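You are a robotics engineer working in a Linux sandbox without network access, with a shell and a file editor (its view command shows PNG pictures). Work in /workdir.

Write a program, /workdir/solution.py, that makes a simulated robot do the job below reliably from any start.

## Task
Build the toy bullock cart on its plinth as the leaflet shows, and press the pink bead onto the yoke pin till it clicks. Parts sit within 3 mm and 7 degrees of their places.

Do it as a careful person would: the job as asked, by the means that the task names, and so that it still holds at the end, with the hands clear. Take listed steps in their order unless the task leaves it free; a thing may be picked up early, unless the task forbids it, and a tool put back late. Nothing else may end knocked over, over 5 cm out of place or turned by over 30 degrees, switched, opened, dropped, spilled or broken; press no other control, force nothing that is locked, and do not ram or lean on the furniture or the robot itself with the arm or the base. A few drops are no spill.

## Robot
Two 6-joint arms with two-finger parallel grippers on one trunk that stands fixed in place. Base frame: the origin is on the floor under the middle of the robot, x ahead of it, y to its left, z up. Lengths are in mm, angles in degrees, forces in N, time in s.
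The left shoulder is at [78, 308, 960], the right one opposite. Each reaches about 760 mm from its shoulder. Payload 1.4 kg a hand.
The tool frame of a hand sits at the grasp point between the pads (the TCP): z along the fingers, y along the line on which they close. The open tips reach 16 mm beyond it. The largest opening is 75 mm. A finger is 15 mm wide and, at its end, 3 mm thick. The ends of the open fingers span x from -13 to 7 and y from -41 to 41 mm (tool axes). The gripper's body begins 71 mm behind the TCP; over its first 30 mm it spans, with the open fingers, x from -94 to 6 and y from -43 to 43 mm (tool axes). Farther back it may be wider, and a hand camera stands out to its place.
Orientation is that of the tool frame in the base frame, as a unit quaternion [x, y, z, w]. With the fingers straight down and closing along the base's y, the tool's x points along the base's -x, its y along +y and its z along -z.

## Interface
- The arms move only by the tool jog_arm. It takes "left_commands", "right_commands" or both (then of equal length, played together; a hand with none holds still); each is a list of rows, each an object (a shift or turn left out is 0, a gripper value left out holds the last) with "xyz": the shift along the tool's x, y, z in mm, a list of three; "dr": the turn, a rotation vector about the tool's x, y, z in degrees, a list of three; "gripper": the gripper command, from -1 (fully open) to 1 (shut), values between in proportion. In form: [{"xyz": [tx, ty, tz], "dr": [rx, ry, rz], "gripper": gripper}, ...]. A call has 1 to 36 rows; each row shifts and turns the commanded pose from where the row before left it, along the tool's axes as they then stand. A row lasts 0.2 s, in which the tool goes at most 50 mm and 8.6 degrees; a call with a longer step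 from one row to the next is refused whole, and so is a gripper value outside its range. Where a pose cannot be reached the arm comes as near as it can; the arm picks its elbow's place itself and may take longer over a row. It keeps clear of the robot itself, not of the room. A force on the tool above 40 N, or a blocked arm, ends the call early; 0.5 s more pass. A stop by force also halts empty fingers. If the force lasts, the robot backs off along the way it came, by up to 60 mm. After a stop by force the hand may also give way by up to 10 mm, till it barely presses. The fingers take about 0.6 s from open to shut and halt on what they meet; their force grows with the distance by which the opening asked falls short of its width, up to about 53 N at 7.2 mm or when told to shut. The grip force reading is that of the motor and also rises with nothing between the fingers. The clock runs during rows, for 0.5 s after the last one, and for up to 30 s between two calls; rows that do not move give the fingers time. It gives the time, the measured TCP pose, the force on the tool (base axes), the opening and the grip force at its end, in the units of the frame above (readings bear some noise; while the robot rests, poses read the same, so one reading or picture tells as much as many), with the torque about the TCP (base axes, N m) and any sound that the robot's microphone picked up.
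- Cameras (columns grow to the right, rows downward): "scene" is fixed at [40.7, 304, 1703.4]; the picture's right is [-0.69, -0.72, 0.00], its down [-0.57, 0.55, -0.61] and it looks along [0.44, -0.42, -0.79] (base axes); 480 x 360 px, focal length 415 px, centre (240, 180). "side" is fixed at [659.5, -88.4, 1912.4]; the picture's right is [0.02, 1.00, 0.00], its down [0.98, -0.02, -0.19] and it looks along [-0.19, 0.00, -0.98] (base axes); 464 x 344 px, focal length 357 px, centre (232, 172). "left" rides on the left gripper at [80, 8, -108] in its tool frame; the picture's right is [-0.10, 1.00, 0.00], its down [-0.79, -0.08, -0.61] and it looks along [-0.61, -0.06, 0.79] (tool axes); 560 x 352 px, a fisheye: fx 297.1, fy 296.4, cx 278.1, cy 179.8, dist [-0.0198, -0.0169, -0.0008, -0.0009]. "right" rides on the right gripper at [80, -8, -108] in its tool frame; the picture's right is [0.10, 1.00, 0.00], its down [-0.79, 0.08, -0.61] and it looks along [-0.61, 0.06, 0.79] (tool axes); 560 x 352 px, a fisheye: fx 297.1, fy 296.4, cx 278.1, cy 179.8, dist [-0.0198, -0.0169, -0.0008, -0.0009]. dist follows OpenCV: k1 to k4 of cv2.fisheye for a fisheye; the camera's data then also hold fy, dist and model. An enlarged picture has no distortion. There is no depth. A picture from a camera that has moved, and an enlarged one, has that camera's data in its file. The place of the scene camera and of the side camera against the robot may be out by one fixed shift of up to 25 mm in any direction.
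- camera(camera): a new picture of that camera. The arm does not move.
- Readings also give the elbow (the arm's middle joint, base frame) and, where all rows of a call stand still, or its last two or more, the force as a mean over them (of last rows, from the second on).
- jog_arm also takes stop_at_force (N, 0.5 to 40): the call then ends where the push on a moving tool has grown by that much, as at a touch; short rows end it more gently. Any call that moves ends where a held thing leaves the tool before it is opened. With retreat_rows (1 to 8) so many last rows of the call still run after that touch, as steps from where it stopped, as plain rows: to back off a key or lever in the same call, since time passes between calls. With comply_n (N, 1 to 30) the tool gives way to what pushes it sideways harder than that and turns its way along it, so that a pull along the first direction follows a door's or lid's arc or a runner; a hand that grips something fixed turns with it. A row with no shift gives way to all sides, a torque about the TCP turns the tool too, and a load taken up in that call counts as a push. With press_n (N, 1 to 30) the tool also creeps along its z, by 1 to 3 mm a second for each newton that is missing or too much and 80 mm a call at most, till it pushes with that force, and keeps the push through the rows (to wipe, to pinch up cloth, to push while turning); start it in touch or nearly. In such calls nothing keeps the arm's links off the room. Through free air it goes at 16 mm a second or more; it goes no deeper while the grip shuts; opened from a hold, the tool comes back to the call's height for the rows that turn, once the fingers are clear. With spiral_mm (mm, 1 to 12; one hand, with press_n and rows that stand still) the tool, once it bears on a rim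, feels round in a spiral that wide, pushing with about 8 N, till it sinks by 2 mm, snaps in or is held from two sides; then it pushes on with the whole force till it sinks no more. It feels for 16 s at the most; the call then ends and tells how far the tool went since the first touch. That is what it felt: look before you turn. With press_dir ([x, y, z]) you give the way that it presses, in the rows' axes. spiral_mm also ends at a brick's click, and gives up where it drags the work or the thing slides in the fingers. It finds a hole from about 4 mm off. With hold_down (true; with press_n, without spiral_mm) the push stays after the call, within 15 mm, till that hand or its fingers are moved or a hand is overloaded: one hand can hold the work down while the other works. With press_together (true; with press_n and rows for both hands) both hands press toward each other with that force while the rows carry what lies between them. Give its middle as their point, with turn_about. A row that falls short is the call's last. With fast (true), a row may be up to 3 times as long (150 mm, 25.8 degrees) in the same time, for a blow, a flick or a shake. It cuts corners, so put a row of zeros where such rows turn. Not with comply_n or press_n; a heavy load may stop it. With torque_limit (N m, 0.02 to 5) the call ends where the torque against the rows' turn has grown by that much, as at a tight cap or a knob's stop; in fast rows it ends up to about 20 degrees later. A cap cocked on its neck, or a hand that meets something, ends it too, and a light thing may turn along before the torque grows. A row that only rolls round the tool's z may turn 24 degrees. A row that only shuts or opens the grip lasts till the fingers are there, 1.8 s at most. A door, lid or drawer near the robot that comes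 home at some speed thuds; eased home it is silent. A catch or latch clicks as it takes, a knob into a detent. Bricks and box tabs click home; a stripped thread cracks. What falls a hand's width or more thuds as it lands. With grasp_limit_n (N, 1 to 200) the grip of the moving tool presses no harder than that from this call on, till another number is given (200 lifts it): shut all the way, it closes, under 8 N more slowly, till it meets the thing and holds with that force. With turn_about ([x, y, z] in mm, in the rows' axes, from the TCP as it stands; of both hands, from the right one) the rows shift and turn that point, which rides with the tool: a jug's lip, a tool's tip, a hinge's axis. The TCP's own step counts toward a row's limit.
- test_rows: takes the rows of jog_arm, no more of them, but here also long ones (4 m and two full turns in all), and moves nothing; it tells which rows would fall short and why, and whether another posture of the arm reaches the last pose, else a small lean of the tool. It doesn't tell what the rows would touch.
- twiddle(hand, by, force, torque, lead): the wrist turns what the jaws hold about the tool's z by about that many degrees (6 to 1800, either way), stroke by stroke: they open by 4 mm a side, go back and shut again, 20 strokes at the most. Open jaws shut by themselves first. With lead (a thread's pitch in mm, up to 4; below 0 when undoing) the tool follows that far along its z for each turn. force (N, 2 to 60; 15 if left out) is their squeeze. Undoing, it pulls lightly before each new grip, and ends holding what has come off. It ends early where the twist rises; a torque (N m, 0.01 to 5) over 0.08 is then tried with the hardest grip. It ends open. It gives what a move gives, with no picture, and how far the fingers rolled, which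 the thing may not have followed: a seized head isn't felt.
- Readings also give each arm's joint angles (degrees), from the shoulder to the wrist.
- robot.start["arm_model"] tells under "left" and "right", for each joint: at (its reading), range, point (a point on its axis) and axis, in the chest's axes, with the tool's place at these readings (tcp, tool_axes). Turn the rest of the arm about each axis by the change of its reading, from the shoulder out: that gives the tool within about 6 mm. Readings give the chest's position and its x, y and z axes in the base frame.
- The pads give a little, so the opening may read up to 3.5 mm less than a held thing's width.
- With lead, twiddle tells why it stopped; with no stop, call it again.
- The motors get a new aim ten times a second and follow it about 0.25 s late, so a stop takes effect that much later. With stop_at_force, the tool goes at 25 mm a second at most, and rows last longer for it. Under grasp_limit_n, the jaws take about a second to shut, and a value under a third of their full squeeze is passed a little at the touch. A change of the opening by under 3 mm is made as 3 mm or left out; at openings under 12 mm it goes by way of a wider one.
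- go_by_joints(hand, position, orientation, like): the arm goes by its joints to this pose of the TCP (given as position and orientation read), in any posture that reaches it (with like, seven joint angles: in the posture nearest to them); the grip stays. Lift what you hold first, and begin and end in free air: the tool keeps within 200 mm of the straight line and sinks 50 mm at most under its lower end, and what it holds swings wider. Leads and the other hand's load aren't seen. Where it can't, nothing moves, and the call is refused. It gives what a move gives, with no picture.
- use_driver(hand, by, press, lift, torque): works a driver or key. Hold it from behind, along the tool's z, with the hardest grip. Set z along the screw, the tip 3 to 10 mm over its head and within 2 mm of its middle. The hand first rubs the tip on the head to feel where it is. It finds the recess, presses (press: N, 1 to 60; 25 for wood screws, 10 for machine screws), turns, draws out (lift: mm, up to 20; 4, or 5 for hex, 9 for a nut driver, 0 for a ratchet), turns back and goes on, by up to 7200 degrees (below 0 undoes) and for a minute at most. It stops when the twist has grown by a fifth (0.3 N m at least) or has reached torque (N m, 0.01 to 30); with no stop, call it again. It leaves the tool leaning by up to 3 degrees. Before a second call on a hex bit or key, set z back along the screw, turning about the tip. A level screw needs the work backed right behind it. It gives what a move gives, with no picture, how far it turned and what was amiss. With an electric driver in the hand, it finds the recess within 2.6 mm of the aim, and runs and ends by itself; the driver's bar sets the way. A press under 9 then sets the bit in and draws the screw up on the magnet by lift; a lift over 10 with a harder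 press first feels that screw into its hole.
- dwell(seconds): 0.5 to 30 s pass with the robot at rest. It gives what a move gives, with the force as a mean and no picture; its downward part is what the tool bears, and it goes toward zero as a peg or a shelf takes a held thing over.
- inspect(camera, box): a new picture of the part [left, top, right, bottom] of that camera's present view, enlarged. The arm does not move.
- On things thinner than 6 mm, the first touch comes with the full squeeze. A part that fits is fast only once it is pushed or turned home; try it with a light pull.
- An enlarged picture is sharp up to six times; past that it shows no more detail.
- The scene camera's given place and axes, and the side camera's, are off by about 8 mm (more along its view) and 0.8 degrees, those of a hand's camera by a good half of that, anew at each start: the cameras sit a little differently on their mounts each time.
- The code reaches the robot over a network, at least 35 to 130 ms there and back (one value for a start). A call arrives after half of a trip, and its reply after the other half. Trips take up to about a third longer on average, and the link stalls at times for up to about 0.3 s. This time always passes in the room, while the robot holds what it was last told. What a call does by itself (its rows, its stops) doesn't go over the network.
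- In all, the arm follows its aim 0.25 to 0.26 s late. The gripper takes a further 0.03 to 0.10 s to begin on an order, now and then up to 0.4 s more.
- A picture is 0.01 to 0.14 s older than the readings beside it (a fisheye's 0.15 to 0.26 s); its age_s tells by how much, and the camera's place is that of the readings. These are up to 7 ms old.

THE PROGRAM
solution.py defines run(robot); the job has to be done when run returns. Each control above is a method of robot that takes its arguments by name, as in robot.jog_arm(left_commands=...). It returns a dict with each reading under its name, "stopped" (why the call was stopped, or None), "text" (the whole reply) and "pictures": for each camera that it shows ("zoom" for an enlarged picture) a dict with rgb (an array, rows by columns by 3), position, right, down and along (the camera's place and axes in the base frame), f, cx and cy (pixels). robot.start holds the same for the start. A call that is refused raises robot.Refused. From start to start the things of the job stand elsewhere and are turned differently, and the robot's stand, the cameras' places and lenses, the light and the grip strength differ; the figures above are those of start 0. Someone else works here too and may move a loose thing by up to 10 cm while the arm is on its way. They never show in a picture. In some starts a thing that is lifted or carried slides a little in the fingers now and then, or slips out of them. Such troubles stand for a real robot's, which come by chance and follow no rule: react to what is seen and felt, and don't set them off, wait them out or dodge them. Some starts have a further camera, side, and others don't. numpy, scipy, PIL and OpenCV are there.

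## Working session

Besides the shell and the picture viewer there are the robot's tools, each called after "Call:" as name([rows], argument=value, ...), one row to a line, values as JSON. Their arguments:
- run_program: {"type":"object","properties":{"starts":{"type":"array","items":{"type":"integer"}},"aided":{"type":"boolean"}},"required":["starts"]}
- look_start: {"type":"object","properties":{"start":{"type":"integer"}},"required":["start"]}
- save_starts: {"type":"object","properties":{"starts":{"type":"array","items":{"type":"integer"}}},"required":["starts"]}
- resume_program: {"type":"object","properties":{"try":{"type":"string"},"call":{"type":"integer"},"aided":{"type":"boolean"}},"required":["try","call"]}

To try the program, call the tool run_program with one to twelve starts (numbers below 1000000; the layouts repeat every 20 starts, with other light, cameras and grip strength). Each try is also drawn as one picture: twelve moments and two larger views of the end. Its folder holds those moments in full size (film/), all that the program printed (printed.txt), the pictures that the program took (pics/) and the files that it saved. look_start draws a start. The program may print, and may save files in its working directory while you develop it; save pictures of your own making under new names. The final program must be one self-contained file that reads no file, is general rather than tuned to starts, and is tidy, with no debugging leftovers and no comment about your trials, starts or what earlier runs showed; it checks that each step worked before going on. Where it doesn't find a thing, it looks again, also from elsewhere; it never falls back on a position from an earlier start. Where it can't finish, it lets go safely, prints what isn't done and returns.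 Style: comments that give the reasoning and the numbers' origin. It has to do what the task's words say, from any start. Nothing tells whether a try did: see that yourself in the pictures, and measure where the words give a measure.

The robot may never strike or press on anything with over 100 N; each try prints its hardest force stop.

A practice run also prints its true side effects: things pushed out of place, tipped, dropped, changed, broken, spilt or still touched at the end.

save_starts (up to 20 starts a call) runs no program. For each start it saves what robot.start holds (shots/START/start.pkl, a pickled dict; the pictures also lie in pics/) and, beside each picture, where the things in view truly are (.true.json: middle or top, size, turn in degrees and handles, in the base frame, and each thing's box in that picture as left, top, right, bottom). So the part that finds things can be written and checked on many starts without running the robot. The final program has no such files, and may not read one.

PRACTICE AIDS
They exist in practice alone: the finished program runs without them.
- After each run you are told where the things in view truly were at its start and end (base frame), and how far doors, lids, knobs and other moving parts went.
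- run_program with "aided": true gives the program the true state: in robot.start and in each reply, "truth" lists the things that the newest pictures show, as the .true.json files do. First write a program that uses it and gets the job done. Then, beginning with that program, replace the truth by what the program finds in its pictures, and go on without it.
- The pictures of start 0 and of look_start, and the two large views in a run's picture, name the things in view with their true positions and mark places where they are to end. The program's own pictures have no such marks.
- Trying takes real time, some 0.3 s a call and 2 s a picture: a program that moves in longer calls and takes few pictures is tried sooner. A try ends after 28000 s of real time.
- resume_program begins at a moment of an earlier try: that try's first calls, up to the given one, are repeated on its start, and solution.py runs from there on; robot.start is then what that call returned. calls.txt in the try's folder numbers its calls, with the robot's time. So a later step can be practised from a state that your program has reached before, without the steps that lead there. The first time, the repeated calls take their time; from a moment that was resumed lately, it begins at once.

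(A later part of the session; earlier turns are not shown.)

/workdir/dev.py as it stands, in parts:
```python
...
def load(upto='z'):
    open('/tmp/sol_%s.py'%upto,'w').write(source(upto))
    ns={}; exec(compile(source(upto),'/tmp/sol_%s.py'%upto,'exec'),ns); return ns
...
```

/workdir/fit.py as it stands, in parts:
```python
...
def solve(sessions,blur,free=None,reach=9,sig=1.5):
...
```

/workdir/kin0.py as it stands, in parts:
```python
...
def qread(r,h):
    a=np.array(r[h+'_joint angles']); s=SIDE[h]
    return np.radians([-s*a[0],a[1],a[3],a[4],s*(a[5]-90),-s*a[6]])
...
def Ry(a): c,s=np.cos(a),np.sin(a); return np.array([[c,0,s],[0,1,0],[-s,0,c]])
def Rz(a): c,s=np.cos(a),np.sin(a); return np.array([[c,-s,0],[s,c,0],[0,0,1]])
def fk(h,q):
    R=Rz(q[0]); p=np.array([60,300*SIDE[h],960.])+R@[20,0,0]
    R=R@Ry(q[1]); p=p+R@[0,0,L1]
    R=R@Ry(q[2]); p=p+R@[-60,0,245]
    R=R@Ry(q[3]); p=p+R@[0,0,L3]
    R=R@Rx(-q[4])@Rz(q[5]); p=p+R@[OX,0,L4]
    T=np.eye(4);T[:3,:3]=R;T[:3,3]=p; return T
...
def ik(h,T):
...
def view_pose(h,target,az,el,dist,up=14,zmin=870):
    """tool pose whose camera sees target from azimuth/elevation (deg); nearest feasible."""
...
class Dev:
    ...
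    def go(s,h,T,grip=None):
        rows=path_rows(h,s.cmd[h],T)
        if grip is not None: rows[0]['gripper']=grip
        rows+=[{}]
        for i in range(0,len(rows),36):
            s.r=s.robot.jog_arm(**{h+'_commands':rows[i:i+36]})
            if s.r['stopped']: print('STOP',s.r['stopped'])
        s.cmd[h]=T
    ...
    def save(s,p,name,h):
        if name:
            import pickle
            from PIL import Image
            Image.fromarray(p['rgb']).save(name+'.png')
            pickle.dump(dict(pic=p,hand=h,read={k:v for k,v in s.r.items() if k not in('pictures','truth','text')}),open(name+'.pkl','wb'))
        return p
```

View /workdir/v/a.png

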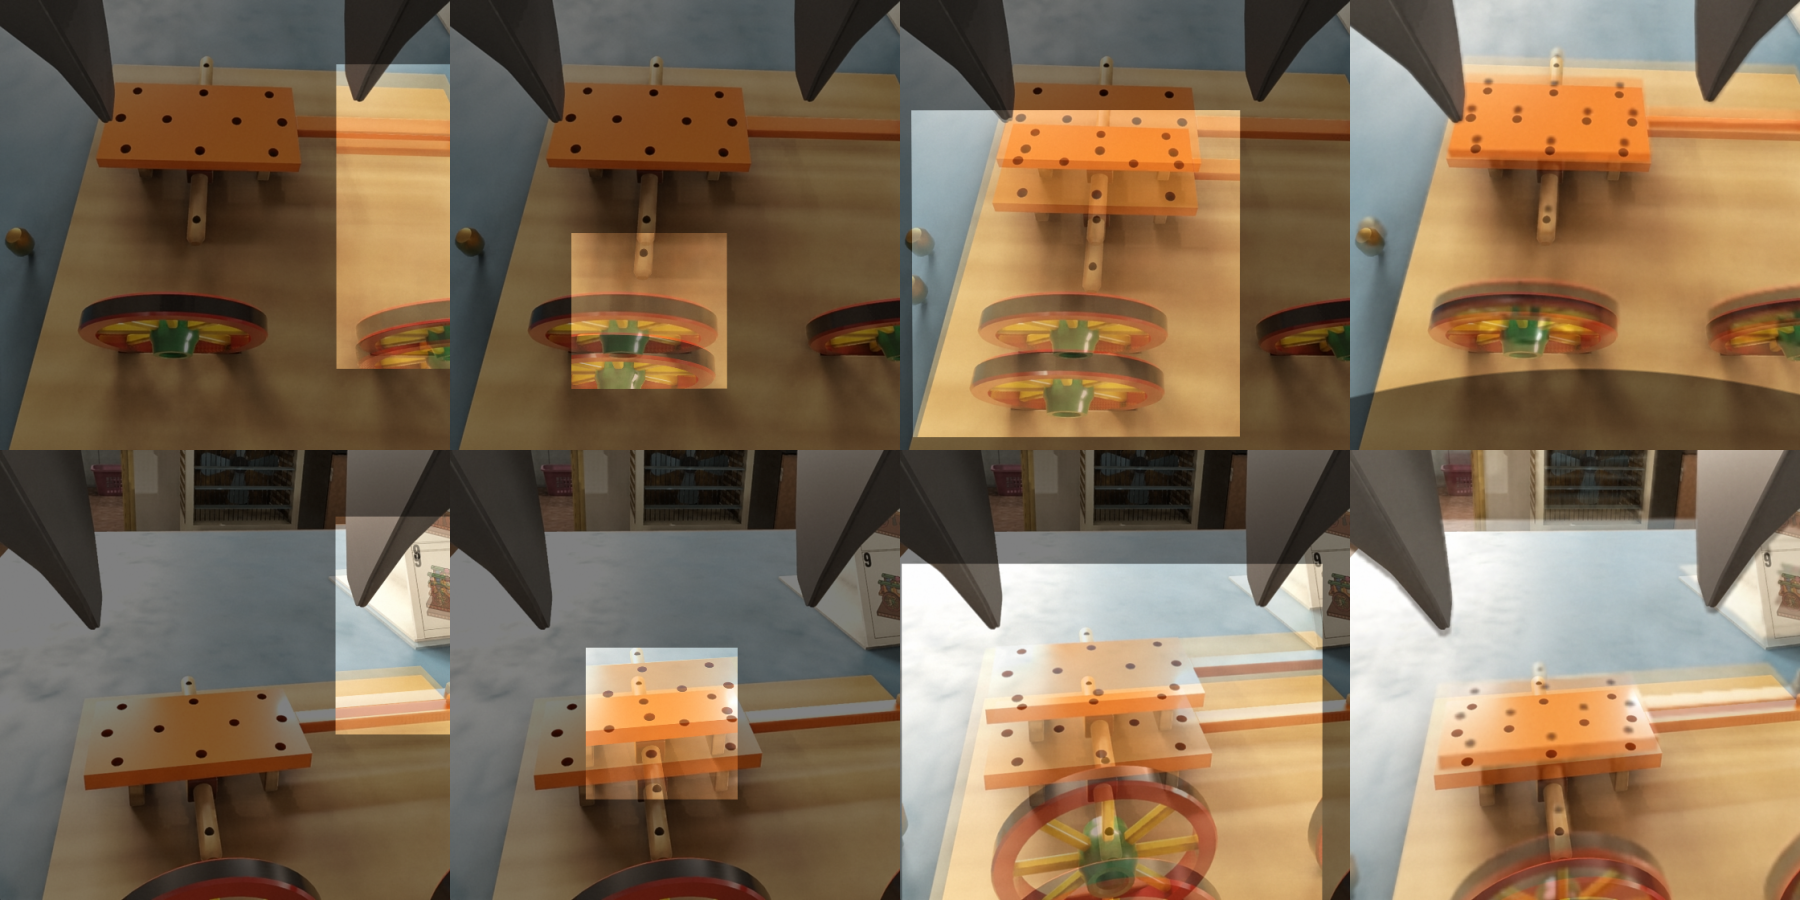

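```bash
cd /workdir && cat > /tmp/c1.py <<'EOF'
import sys; sys.path.insert(0,'/workdir')
from dev import *
from kin0 import *
np.set_printoptions(suppress=True,linewidth=200,precision=1)
D=pickle.load(open('cal.pkl','rb'))
def jac(h,q):
    T=fk(h,q); J=[]
    for i in range(6):
        d=np.zeros(6); d[i]=1e-5; U=fk(h,q+d); J.append(np.r_[Rot.from_matrix(U[:3,:3]@T[:3,:3].T).as_rotvec(),U[:3,3]-T[:3,3]]/1e-5)
    return np.array(J).T
for d in D:
    if 'cal' not in d['name'] or d['sup']<.55: continue
    h=d['hand']; q=qread(d['read'],h); T,U=d['T'],d['true']
    e=np.r_[Rot.from_matrix(U[:3,:3]@T[:3,:3].T).as_rotvec(),U[:3,3]-T[:3,3]]
    print(d['name'][-8:].rjust(8),np.degrees(q).round().astype(int),'rot',np.degrees(e[:3]),'pos',e[3:],'dq',np.degrees(np.linalg.solve(jac(h,q),e)))
EOF
python3 /tmp/c1.py
cat > solution.py <<'EOF'
import numpy as np, sys, os, time, pickle
sys.path.insert(0,'/workdir')
from kin0 import *
def tool(P,az,tilt,roll=0):
    T=np.eye(4); T[:3,:3]=Rz(np.radians(az))@Ry(np.radians(180-tilt))@Rz(np.radians(roll)); T[:3,3]=P; return T
def run(robot):
    d=Dev(robot); h='left'; s=int(os.getcwd().split('start')[-1])
    if s==0: Ts=[view_pose(h,[610,260,790],0,70,290),view_pose(h,[600,260,780],-10,35,300),tool([500,260,880],0,0),tool([520,260,880],0,12)]
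    else: Ts=[tool([500,320,880],0,-8),tool([540,320,880],0,25),tool([500,320,880],0,5),tool([530,320,880],0,0,80)]
    for k,T in enumerate(Ts):
        d.go(h,T); print(k,np.degrees(ik(h,T)).round())
        for j in range(9):
            r=robot.inspect(camera=h,box=[130,30,430,290]); d.save(r['pictures']['zoom'],'p%d_%d'%(k,j),h)
            print(r['t'],r['pictures']['zoom']['along'],r['pictures']['zoom']['position'])
            if j>=5: time.sleep(1)
EOF
```

```text
4/calL00 [-10  45  53  76  16 -76] rot [-1.3 -3.4  0.2] pos [ 0.8 -0.5  4.2] dq [ 0.2 -4.8  7.7 -6.4 -0.6 -0.1]
4/calL01 [ 1 62 31 82 -7 53] rot [-0.5 -2.5  1.4] pos [-4.2  1.6  1.8] dq [  0.4 -10.2  19.3 -11.7  -0.5  -1.1]
4/calL02 [-16  27  95  40  27 -58] rot [-1.4 -2.2 -0.2] pos [-3.2 -1.   4.4] dq [ 0.1 -2.9  3.7 -3.3 -0.8  0.1]
4/calL03 [  0  62  29  83   1 -12] rot [-0.4 -6.4  1.4] pos [ 8.8  3.  16. ] dq [  0.5 -11.9  19.1 -13.5  -0.3  -0.9]
calL03_0 [  1  62  29  82   1 -12] rot [-0.6 -2.9  0.7] pos [-3.8  0.7  1.4] dq [  0.3 -12.7  24.3 -14.5  -0.6  -0.4]
4/calL04 [  5  49  54  70 -10  43] rot [-0.5 -2.3  0.9] pos [-1.9  1.8  1.7] dq [ 0.5 -3.9  6.5 -5.  -0.6 -0.5]
4/calL05 [ -2  54  45  75  10 -68] rot [-0.8 -2.9  0.2] pos [-2.   1.6  3.4] dq [ 0.4 -6.  10.5 -7.4 -0.7  0.1]
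4/calL06 [ 0 37 80 46  0 -6] rot [-0.9 -2.4  1.1] pos [-2.5  0.3  3.6] dq [ 0.4 -3.   4.4 -3.8 -0.6 -1. ]
4/calL07 [ -7  47  58  67  18 -75] rot [-1.  -2.9  0.2] pos [-1.5  0.2  3.8] dq [ 0.2 -4.4  7.2 -5.7 -0.7 -0. ]
calL07_0 [ -7  47  59  66  18 -76] rot [-1.  -2.9  0.7] pos [-1.4  0.7  4.2] dq [ 0.3 -4.3  6.8 -5.4 -0.6 -0.6]
calL07_1 [ -7  48  57  67  18 -76] rot [-1.1 -3.1  0.7] pos [-0.9 -0.1  4. ] dq [ 0.2 -4.5  7.3 -5.8 -0.6 -0.6]
calL07_2 [ -8  50  55  68  18 -76] rot [-1.  -3.   0.8] pos [-1.1  1.2  3.8] dq [ 0.3 -4.7  7.8 -6.  -0.6 -0.6]
4/calL08 [ 3 50 46 76 -6 36] rot [-0.6 -2.6  0.8] pos [-1.9  1.7  2.7] dq [ 0.5 -4.9  8.3 -5.9 -0.7 -0.4]
4/calL09 [  8  41  70  58 -15  43] rot [-0.3 -1.5  1. ] pos [-4.9  4.1  3. ] dq [ 0.8 -2.9  4.3 -3.  -0.4 -0.3]
4/calL10 [ 17  31  86  49 -26  53] rot [ 0.1 -1.6  1.5] pos [-3.5  8.   3.9] dq [ 1.3 -2.1  2.6 -2.2 -0.3 -0.3]
4/calL11 [-11  38  72  59  21 -68] rot [-1.4 -2.9 -0.2] pos [-0.9 -0.8  4.4] dq [ 0.2 -3.7  5.4 -4.9 -0.9  0.2]
calL11_0 [-11  38  72  59  21 -68] rot [-1.2 -2.9  0.7] pos [-1.2  0.2  4.3] dq [ 0.2 -3.6  5.2 -4.5 -0.5 -0.7]
calL11_1 [-11  38  73  59  21 -68] rot [-1.2 -2.9  0.7] pos [-1.  -0.2  4. ] dq [ 0.2 -3.4  5.  -4.4 -0.5 -0.7]
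calL11_2 [-12  38  71  60  21 -69] rot [-1.3 -3.1  0.6] pos [-0.7 -0.4  2.6] dq [ 0.1 -3.6  5.7 -5.2 -0.5 -0.6]
4/calL12 [ 0 45 52 74  1 -6] rot [-0.5 -3.   1.6] pos [-1.   0.9  2.8] dq [ 0.4 -4.8  7.6 -5.9 -0.3 -1.3]
4/calL13 [  6  22 100  34  -9  12] rot [-0.7 -1.3  0.9] pos [-6.3  1.7  4. ] dq [ 0.6 -2.6  3.1 -1.9 -0.7 -0.6]
4/calL14 [ 12  40  66  64 -21  59] rot [-0.1 -2.6  1.2] pos [-0.   4.4  3.6] dq [ 0.8 -2.9  4.2 -4.  -0.6 -0.5]
4/calL15 [-11  41  68  61  23 -73] rot [-1.4 -2.6 -0.3] pos [-2.2 -0.9  4.5] dq [ 0.1 -3.9  5.7 -4.8 -0.9  0.3]
calL15_0 [-12  41  68  62  23 -74] rot [-1.2 -3.   0.6] pos [-1.  -0.2  4.1] dq [ 0.1 -3.8  5.7 -4.9 -0.5 -0.6]
calL15_1 [-13  41  66  64  23 -75] rot [-1.3 -3.1  0.6] pos [-0.4 -0.5  3.9] dq [ 0.1 -3.8  5.8 -5.  -0.5 -0.7]
calL15_2 [-13  41  67  64  23 -75] rot [-1.2 -2.8  0.5] pos [-1.6 -2.2  3.8] dq [-0.1 -3.7  5.5 -4.6 -0.5 -0.8]
9/calR00 [ -5   6 120  38  23 -47] rot [-0.8  2.6 -0.3] pos [-3.   0.3 -1.7] dq [ 0.6  1.4 -1.7  2.5 -1.3  0.6]
9/calR01 [  8  18  96  57   5 -25] rot [-0.3  1.2  1.7] pos [ 2.4 -0.5  1.2] dq [-0.   1.6 -2.4  2.2  0.1 -1.7]
9/calR02 [ 14  34  78  67   1 -30] rot [-0.6  1.1  0.3] pos [ 3.6 -1.   1.1] dq [-0.1  1.9 -3.1  2.4 -0.3 -0.4]
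9/calR03 [ 16  12 114  37  -7  29] rot [-2.1  2.7  1.6] pos [-4.4 -5.6 -1.5] dq [-0.1  1.5 -1.8  3.3 -0.8 -2. ]
calR03_0 [ 18  12 114  37  -8  31] rot [-1.8  1.8  0.7] pos [-1.5 -4.1 -1.3] dq [-0.   1.4 -1.7  2.5 -0.9 -1. ]
calR03_1 [ 18  12 113  39  -8  31] rot [-1.8  1.7  0.7] pos [-1.5 -2.2 -1.3] dq [ 0.3  1.5 -1.8  2.4 -1.  -0.7]
calR03_2 [ 19  12 113  39  -8  32] rot [-1.9  1.9  0.6] pos [-1.6 -4.4 -1.7] dq [-0.   1.5 -1.7  2.5 -1.  -0.9]
9/calR04 [ 13  34  70  78  -2 -20] rot [-1.2  0.9  0.1] pos [ 3.1 -0.8  2.7] dq [ 0.2  2.  -3.4  2.6 -1.   0.1]
9/calR05 [ 13  34  78  69   0 -34] rot [-1.5  2.7 -0. ] pos [-3.6 -3.2  2.7] dq [ 0.   2.  -3.2  4.2 -0.9  0.1]
9/calR06 [12 34 78 69  0  8] rot [-1.3  1.7  2. ] pos [-0.8 -2.   2.6] dq [ 0.3  1.7 -3.   3.2 -0.9 -1.6]
9/calR07 [ 16  16 105  49  -7  38] rot [-2.1  2.8  1.5] pos [-4.5 -4.2  0.5] dq [ 0.2  1.7 -2.5  3.9 -1.  -1.6]
calR07_0 [ 16  15 105  49  -7  39] rot [-1.8  1.9  0.8] pos [-1.7 -1.5 -0.6] dq [ 0.4  1.6 -2.1  2.7 -1.1 -0.6]
calR07_1 [ 16  15 105  49  -7  39] rot [-1.8  1.9  0.8] pos [-1.5 -1.7 -0.5] dq [ 0.4  1.6 -2.1  2.7 -1.1 -0.7]
calR07_2 [ 16  15 105  50  -7  39] rot [-1.7  1.9  0.8] pos [-1.4 -1.8 -0.5] dq [ 0.3  1.6 -2.1  2.7 -1.  -0.6]
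9/calR08 [ -6  -2 132  27  22 -34] rot [-0.7  3.1 -0.6] pos [-4.5  0.5 -3.7] dq [ 0.7  1.5 -1.4  2.6 -1.4  0.8]
9/calR09 [  2   2 126  29  16 -27] rot [-0.6  1.2  1.2] pos [ 0.6  0.  -1.3] dq [ 0.2  1.3 -1.5  1.7 -0.1 -1.2]
9/calR10 [ 11  16 108  41   1   3] rot [-0.8  1.3  1.7] pos [ 1.2 -1.8  0.3] dq [-0.1  1.4 -2.   2.1 -0.  -1.9]
calR11_0 [14 25 91 61 -5 65] rot [-1.7  1.7  0.7] pos [-1.1 -3.   0.1] dq [ 0.2  1.6 -2.4  2.8 -1.2 -0.6]
calR11_1 [14 25 92 61 -5 65] rot [-1.7  1.8  0.6] pos [-1.2 -2.8  0.2] dq [ 0.2  1.6 -2.4  2.9 -1.2 -0.5]
calR11_2 [14 25 92 59 -5 66] rot [-1.8  2.   0.7] pos [-2.  -3.1  0.3] dq [ 0.2  1.6 -2.4  3.2 -1.2 -0.5]
9/calR13 [  0  -5 133  26  14 -21] rot [-1.3  3.3 -0.5] pos [-6.1 -1.3 -4.4] dq [ 0.6  1.6 -1.4  3.  -1.6  0.5]
9/calR14 [ 35  27  92  64 -29 103] rot [-2.2  1.7  1.5] pos [ 1.7 -2.8  0.8] dq [-0.1  1.9 -2.8  2.8 -1.  -1.8]
9/calR15 [12 27 91 58  0  4] rot [-2.   1.9 -0.6] pos [-1.7 -2.6  1.7] dq [ 0.3  1.6 -2.5  3.3 -1.7  0.8]
calR15_0 [12 27 91 56  0  3] rot [-1.4  2.1  0.7] pos [-1.4 -2.7  1.7] dq [ 0.1  1.7 -2.7  3.3 -0.9 -0.7]
calR15_1 [12 27 91 56  0  3] rot [-1.4  2.   0.6] pos [-1.  -3.8  1.5] dq [-0.1  1.7 -2.7  3.3 -0.9 -0.7]
calR15_2 [13 27 91 56  0  4] rot [-1.5  1.9  0.6] pos [-0.7 -3.9  0.9] dq [-0.   1.7 -2.5  3.  -0.9 -0.8]
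```

Call:
run_program(starts=[0,2])

```text
start 0: the program crashed; ended at 3 s after 2 calls; force stops 0; side effects: none; picture: runs/013_start0/film.png
truly, at the start (base frame, mm): cart plinth middle [581.0, -77.0, 777.0], turned -90.0 degrees; brass linchpin middle [542.0, 373.0, 755.0], turned 55.0 degrees; cart side rail middle [550.0, -324.0, 768.0], turned -85.0 degrees; cart wheel middle [495.0, 156.0, 785.0], turned -90.0 degrees; cart wheel middle [495.0, 281.0, 785.0], turned -90.0 degrees; brass linchpin middle [416.0, 55.0, 755.0], turned 15.0 degrees; cart side rail middle [595.0, -320.0, 768.0], turned -85.0 degrees; red cart stake middle [446.0, -341.0, 777.0], turned 95.0 degrees; wooden bullock middle [675.0, -431.0, 798.0], turned 155.0 degrees; yellow cart stake middle [442.0, -291.0, 777.0], turned 95.0 degrees; red cart stake middle [450.0, -391.0, 777.0], turned 95.0 degrees; red cart stake middle [492.0, -287.0, 777.0], turned 95.0 degrees; cart bed middle [610.0, 218.0, 782.0], turned -90.0 degrees; yellow cart stake middle [500.0, -386.0, 777.0], turned 95.0 degrees; red cart stake middle [496.0, -337.0, 777.0], turned 95.0 degrees; toy milk churn middle [359.0, -366.0, 753.0], turned -55.0 degrees
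truly, at the end (base frame, mm): cart plinth middle [581.0, -77.0, 777.0], turned -90.0 degrees; brass linchpin middle [542.0, 373.0, 755.0], turned 55.0 degrees; cart side rail middle [550.0, -324.0, 768.0], turned -85.0 degrees; cart wheel middle [495.0, 156.0, 785.0], turned -90.0 degrees; cart wheel middle [495.0, 281.0, 785.0], turned -90.0 degrees; brass linchpin middle [416.0, 55.0, 755.0], turned 15.0 degrees; cart side rail middle [595.0, -320.0, 768.0], turned -85.0 degrees; red cart stake middle [446.0, -341.0, 777.0], turned 95.0 degrees; wooden bullock middle [675.0, -431.0, 798.0], turned 155.0 degrees; yellow cart stake middle [442.0, -291.0, 777.0], turned 95.0 degrees; red cart stake middle [450.0, -391.0, 777.0], turned 95.0 degrees; red cart stake middle [492.0, -287.0, 777.0], turned 95.0 degrees; cart bed middle [610.0, 218.0, 782.0], turned -90.0 degrees; yellow cart stake middle [500.0, -386.0, 777.0], turned 95.0 degrees; red cart stake middle [496.0, -337.0, 777.0], turned 95.0 degrees; toy milk churn middle [359.0, -366.0, 753.0], turned -55.0 degrees
0 [ -4.  57.  29.  83.   1. -10.]
Traceback (most recent call last):
  File "solution.py", line 14, in run
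    print(r['t'],r['pictures']['zoom']['along'],r['pictures']['zoom']['position'])
          ~^^^^^
KeyError: 't'

start 2: the program crashed; ended at 0 s after 0 calls; force stops 0; side effects: none; picture: runs/013_start2/film.png
truly, at the start (base frame, mm): cart plinth middle [533.0, 16.0, 777.0], turned -88.0 degrees; brass linchpin middle [386.0, 473.0, 755.0], turned -66.0 degrees; cart side rail middle [502.0, -240.0, 768.0], turned -93.0 degrees; cart wheel middle [445.0, 256.0, 785.0], turned -90.0 degrees; cart wheel middle [445.0, 381.0, 785.0], turned -90.0 degrees; brass linchpin middle [490.0, 464.0, 755.0], turned -10.0 degrees; cart side rail middle [547.0, -242.0, 768.0], turned -93.0 degrees; red cart stake middle [396.0, -242.0, 777.0], turned 87.0 degrees; wooden bullock middle [595.0, -436.0, 798.0], turned -140.0 degrees; yellow cart stake middle [399.0, -192.0, 777.0], turned 87.0 degrees; red cart stake middle [394.0, -292.0, 777.0], turned 87.0 degrees; red cart stake middle [449.0, -195.0, 777.0], turned 87.0 degrees; cart bed middle [560.0, 318.0, 782.0], turned -90.0 degrees; yellow cart stake middle [444.0, -295.0, 777.0], turned 87.0 degrees; red cart stake middle [446.0, -245.0, 777.0], turned 87.0 degrees; toy milk churn middle [449.0, -499.0, 753.0], turned -2.0 degrees
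truly, at the end (base frame, mm): cart plinth middle [533.0, 16.0, 777.0], turned -88.0 degrees; brass linchpin middle [386.0, 473.0, 755.0], turned -66.0 degrees; cart side rail middle [502.0, -240.0, 768.0], turned -93.0 degrees; cart wheel middle [445.0, 256.0, 785.0], turned -90.0 degrees; cart wheel middle [445.0, 381.0, 785.0], turned -90.0 degrees; brass linchpin middle [490.0, 464.0, 755.0], turned -10.0 degrees; cart side rail middle [547.0, -242.0, 768.0], turned -93.0 degrees; red cart stake middle [396.0, -242.0, 777.0], turned 87.0 degrees; wooden bullock middle [595.0, -436.0, 798.0], turned -140.0 degrees; yellow cart stake middle [399.0, -192.0, 777.0], turned 87.0 degrees; red cart stake middle [394.0, -292.0, 777.0], turned 87.0 degrees; red cart stake middle [449.0, -195.0, 777.0], turned 87.0 degrees; cart bed middle [560.0, 318.0, 782.0], turned -90.0 degrees; yellow cart stake middle [444.0, -295.0, 777.0], turned 87.0 degrees; red cart stake middle [446.0, -245.0, 777.0], turned 87.0 degrees; toy milk churn middle [449.0, -499.0, 753.0], turned -2.0 degrees
Traceback (most recent call last):
  File "solution.py", line 11, in run
    d.go(h,T); print(k,np.degrees(ik(h,T)).round())
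    ~~~~^^^^^
  File "/workdir/kin0.py", line 88, in go
    rows=path_rows(h,s.cmd[h],T)
  File "/workdir/kin0.py", line 50, in path_rows
    Ts=[fk(h,qa+(qb-qa)*k/n) for k in range(n+1)]; Ts[0]=A
                 ~~^~~
TypeError: unsupported operand type(s) for -: 'NoneType' and 'float'
```

```bash
cd /workdir && ls && cat solution.py && cat kin0.py && cat dev.py
```

```text
__pycache__
an1.py
cal.pkl
dev.py
fit.py
kin0.py
pics
runs
sess.py
shots
solution.py
src
start0
tile.py
v
import numpy as np, sys, os, time, pickle
sys.path.insert(0,'/workdir')
from kin0 import *
def tool(P,az,tilt,roll=0):
    T=np.eye(4); T[:3,:3]=Rz(np.radians(az))@Ry(np.radians(180-tilt))@Rz(np.radians(roll)); T[:3,3]=P; return T
def run(robot):
    d=Dev(robot); h='left'; s=int(os.getcwd().split('start')[-1])
    if s==0: Ts=[view_pose(h,[610,260,790],0,70,290),view_pose(h,[600,260,780],-10,35,300),tool([500,260,880],0,0),tool([520,260,880],0,12)]
    else: Ts=[tool([500,320,880],0,-8),tool([540,320,880],0,25),tool([500,320,880],0,5),tool([530,320,880],0,0,80)]
    for k,T in enumerate(Ts):
        d.go(h,T); print(k,np.degrees(ik(h,T)).round())
        for j in range(9):
            r=robot.inspect(camera=h,box=[130,30,430,290]); d.save(r['pictures']['zoom'],'p%d_%d'%(k,j),h)
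            print(r['t'],r['pictures']['zoom']['along'],r['pictures']['zoom']['position'])
            if j>=5: time.sleep(1)
import numpy as np
from scipy.spatial.transform import Rotation as Rot
def pose(r,h):
    T=np.eye(4); T[:3,:3]=Rot.from_quat(r[h+'_orientation']).as_matrix(); T[:3,3]=r[h+'_position']; return T
def rows_between(A,B,step=35,ang=6.5):
    rv=Rot.from_matrix(A[:3,:3].T@B[:3,:3]).as_rotvec(); d=B[:3,3]-A[:3,3]
    n=int(max(1,np.ceil(np.linalg.norm(d)/step),np.ceil(np.degrees(np.linalg.norm(rv))/ang)))
    R=A[:3,:3]; out=[]
    for i in range(n):
        out.append({'xyz':(R.T@d/n).tolist(),'dr':np.degrees(rv/n).tolist()}); R=R@Rot.from_rotvec(rv/n).as_matrix()
    return out
SIDE={'left':1,'right':-1}
L1=264.;L2=np.hypot(245,60);A2=np.arctan2(60,245);L3=74.;L4=166.3;OX=44.
# q = heading, shoulder, elbow, wrist pitch, wrist yaw (0 = straight), roll
def qread(r,h):
    a=np.array(r[h+'_joint angles']); s=SIDE[h]
    return np.radians([-s*a[0],a[1],a[3],a[4],s*(a[5]-90),-s*a[6]])
def Rx(a): c,s=np.cos(a),np.sin(a); return np.array([[1,0,0],[0,c,-s],[0,s,c]])
def Ry(a): c,s=np.cos(a),np.sin(a); return np.array([[c,0,s],[0,1,0],[-s,0,c]])
def Rz(a): c,s=np.cos(a),np.sin(a); return np.array([[c,-s,0],[s,c,0],[0,0,1]])
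def fk(h,q):
    R=Rz(q[0]); p=np.array([60,300*SIDE[h],960.])+R@[20,0,0]
    R=R@Ry(q[1]); p=p+R@[0,0,L1]
    R=R@Ry(q[2]); p=p+R@[-60,0,245]
    R=R@Ry(q[3]); p=p+R@[0,0,L3]
    R=R@Rx(-q[4])@Rz(q[5]); p=p+R@[OX,0,L4]
    T=np.eye(4);T[:3,:3]=R;T[:3,3]=p; return T
LO=np.radians([-140,-88,16,-88,-88,-118]);HI=np.radians([140,118,175,88,88,118])
def ik(h,T):
    R=T[:3,:3]; W=T[:3,3]-R@[OX,0,L4]-[60,300*SIDE[h],960.]
    q0=np.arctan2(W[1],W[0]); R=Rz(-q0)@R; z=R[:,2]
    q4=np.arcsin(z[1]); pit=np.arctan2(z[0],z[2])%(2*np.pi)
    M=Rx(q4)@Ry(-pit)@R; q5=np.arctan2(M[1,0],M[0,0])
    r=np.hypot(W[0],W[1])-20-L3*np.sin(pit); u=W[2]-L3*np.cos(pit)
    c=(r*r+u*u-L1*L1-L2*L2)/(2*L1*L2)
    if abs(c)>1: return None
    e=np.arccos(c); q1=np.arctan2(r,u)-np.arctan2(L2*np.sin(e),L1+L2*np.cos(e)); q2=e+A2
    q=np.array([q0,q1,q2,pit-q1-q2,q4,q5])
    return q if np.all(q>LO) and np.all(q<HI) else None
def camT(h):
    s=SIDE[h]; al=np.array([-0.61,-0.06*s,0.79]); al/=np.linalg.norm(al)
    ri=np.array([-0.10*s,1,0.]); ri-=al*(ri@al); ri/=np.linalg.norm(ri)
    T=np.eye(4); T[:3,:3]=np.c_[ri,np.cross(al,ri),al]; T[:3,3]=[80,8*s,-108]; return T
def picT(p):
    T=np.eye(4); T[:3,:3]=np.c_[p['right'],p['down'],p['along']]; T[:3,3]=p['position']; return T
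def path_rows(h,A,B,grip=None):
    qa,qb=ik(h,A),ik(h,B)
    n=1
    while True:
        Ts=[fk(h,qa+(qb-qa)*k/n) for k in range(n+1)]; Ts[0]=A
        rows=[]
        for a,b in zip(Ts,Ts[1:]):
            D=np.linalg.inv(a)@b; rows.append({'xyz':D[:3,3].tolist(),'dr':np.degrees(Rot.from_matrix(D[:3,:3]).as_rotvec()).tolist()})
        if max(np.linalg.norm(r['xyz']) for r in rows)<40 and max(np.linalg.norm(r['dr']) for r in rows)<8: return rows
        n+=1

def proj(p,P):
    T=picT(p); c=(np.atleast_2d(P)-T[:3,3])@T[:3,:3]
    if p.get('model')=='fisheye':
        r=np.hypot(c[:,0],c[:,1])+1e-9; th=np.arctan2(r,c[:,2]); k=p['dist']
        td=th*(1+k[0]*th**2+k[1]*th**4+k[2]*th**6+k[3]*th**8)
        return np.c_[p['f']*td*c[:,0]/r+p['cx'],p['fy']*td*c[:,1]/r+p['cy']]
    return np.c_[p['f']*c[:,0]/c[:,2]+p['cx'],p['f']*c[:,1]/c[:,2]+p['cy']]
def view_pose(h,target,az,el,dist,up=14,zmin=870):
    """tool pose whose camera sees target from azimuth/elevation (deg); nearest feasible."""
    best=None
    for daz in range(-60,61,10):
      for de in range(-30,31,5):
        for roll in (0,-15,15,-30,30,-50,50):
          for dd in (0,30,60):
            a,e=np.radians(az+daz),np.radians(el+de)
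            v=np.array([np.cos(a)*np.cos(e),np.sin(a)*np.cos(e),-np.sin(e)])
            ri=np.array([-np.sin(a),np.cos(a),0]); R=np.c_[ri,np.cross(v,ri),v]
            R=R@Rz(np.radians(roll))@Rx(-np.radians(up))
            C=np.eye(4);C[:3,:3]=R;C[:3,3]=np.array(target)-v*(dist+dd)
            T=C@np.linalg.inv(camT(h)); cost=abs(daz)+1.5*abs(de)+0.5*abs(roll)+0.3*dd
            if best is not None and cost>=best[0]: continue
            if T[2,3]<zmin or C[2,3]<zmin or T[0,3]>660: continue
            q=ik(h,T)
            if q is None or np.any(q<LO+0.03) or np.any(q>HI-0.03): continue
            best=(cost,T)
    return best[1] if best else None
class Dev:
    def __init__(s,robot):
        s.robot=robot; s.r=robot.start; s.cmd={h:pose(s.r,h) for h in SIDE}; s.log=[]
        s.pic0={h:dict(p) for h,p in s.r['pictures'].items()}
    def go(s,h,T,grip=None):
        rows=path_rows(h,s.cmd[h],T)
        if grip is not None: rows[0]['gripper']=grip
        rows+=[{}]
        for i in range(0,len(rows),36):
            s.r=s.robot.jog_arm(**{h+'_commands':rows[i:i+36]})
            if s.r['stopped']: print('STOP',s.r['stopped'])
        s.cmd[h]=T
    def zoom(s,h,P,mag,name=None):
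        p=dict(s.pic0[h])
        if h in SIDE:
            C=pose(s.r,h)@camT(h); p.update(right=C[:3,0],down=C[:3,1],along=C[:3,2],position=C[:3,3])
        H,W=p['rgb'].shape[:2]
        u,v=proj(p,np.array(P,float))[0]; w,hh=W/mag/2,H/mag/2
        u=np.clip(u,w,W-w); v=np.clip(v,hh,H-hh)
        r=s.robot.inspect(camera=h,box=[int(u-w),int(v-hh),int(u+w),int(v+hh)])
        return s.save(r['pictures']['zoom'],name,h)
    def shot(s,h,name=None):
        return s.save(s.robot.camera(camera=h)['pictures'][h],name,h)
    def save(s,p,name,h):
        if name:
            import pickle
            from PIL import Image
            Image.fromarray(p['rgb']).save(name+'.png')
            pickle.dump(dict(pic=p,hand=h,read={k:v for k,v in s.r.items() if k not in('pictures','truth','text')}),open(name+'.pkl','wb'))
        return p
"""dev loader: concatenates src/*.py (tunable numbers marked with ~) into one namespace"""
import re,glob,pickle,json,os,numpy as np,cv2
NUM=re.compile(r'~(-?\d+\.\d+)')
def source(upto='z'):
    return ''.join(NUM.sub(r'\1',open(f).read()) for f in sorted(glob.glob('/workdir/src/*.py')) if os.path.basename(f)[0]<=upto)
def load(upto='z'):
    open('/tmp/sol_%s.py'%upto,'w').write(source(upto))
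    ns={}; exec(compile(source(upto),'/tmp/sol_%s.py'%upto,'exec'),ns); return ns
def pk(f): return pickle.load(open(f if f.endswith('.pkl') else f+'.pkl','rb'))
def truth(s):
    th={}
    for f in glob.glob(f'/workdir/shots/{s%20}/pics/*.true.json'):
        for t in json.load(open(f))['things']: th[(t['name'],tuple(t['centre']))]=t
    return list(th.values())
def overlay(B,pic,things=None,scale=2,flip=True,edges=None,crop=None,found=True):
    im=cv2.resize(np.clip(getattr(pic,'raw',pic.rgb),0,255).astype(np.uint8),None,fx=scale,fy=scale,interpolation=cv2.INTER_CUBIC)
    if edges is None: edges=B.edges(pic,things or B.scenery,1500)
    for e in edges:
        tr=np.ones(len(e))
        if found and len(e):
            e.measure(); e.evidence(np.zeros(6),1.2); tr=e.trust
        for p,t in zip(e.pixels,tr):
            cv2.circle(im,tuple(int(v) for v in ((p+.5)*scale-.5)*16),int(16*max(0.7,scale*.5)),(0,255,255) if t>.5 else (255,0,255),-1,cv2.LINE_AA,4)
    if crop is not None:
        p=np.vstack([e.pixels for e in edges if e.thing in crop] or [np.array([[0,0],[50,50]])])*scale; lo=np.maximum(p.min(0)-20,0).astype(int); hi=(p.max(0)+20).astype(int); im=im[lo[1]:hi[1],lo[0]:hi[0]]
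    return np.ascontiguousarray(im[::-1,::-1]) if flip else im
def sheet(ims,out,cols,cell=None,names=None):
    if cell: ims=[cv2.resize(i,None,fx=cell/max(i.shape[:2]),fy=cell/max(i.shape[:2]),interpolation=cv2.INTER_AREA) for i in ims]
    w=max(i.shape[1] for i in ims);h=max(i.shape[0] for i in ims);R=(len(ims)+cols-1)//cols
    T=np.zeros((h*R,w*cols,3),np.uint8)
    for k,i in enumerate(ims):
        y,x=k//cols*h,k%cols*w; T[y:y+i.shape[0],x:x+i.shape[1]]=i
        if names: cv2.putText(T,str(names[k]),(x+3,y+14),0,.5,(0,0,0),3); cv2.putText(T,str(names[k]),(x+3,y+14),0,.5,(255,255,0),1)
    cv2.imwrite('/workdir/v/'+out+'.png',T[...,::-1])
```

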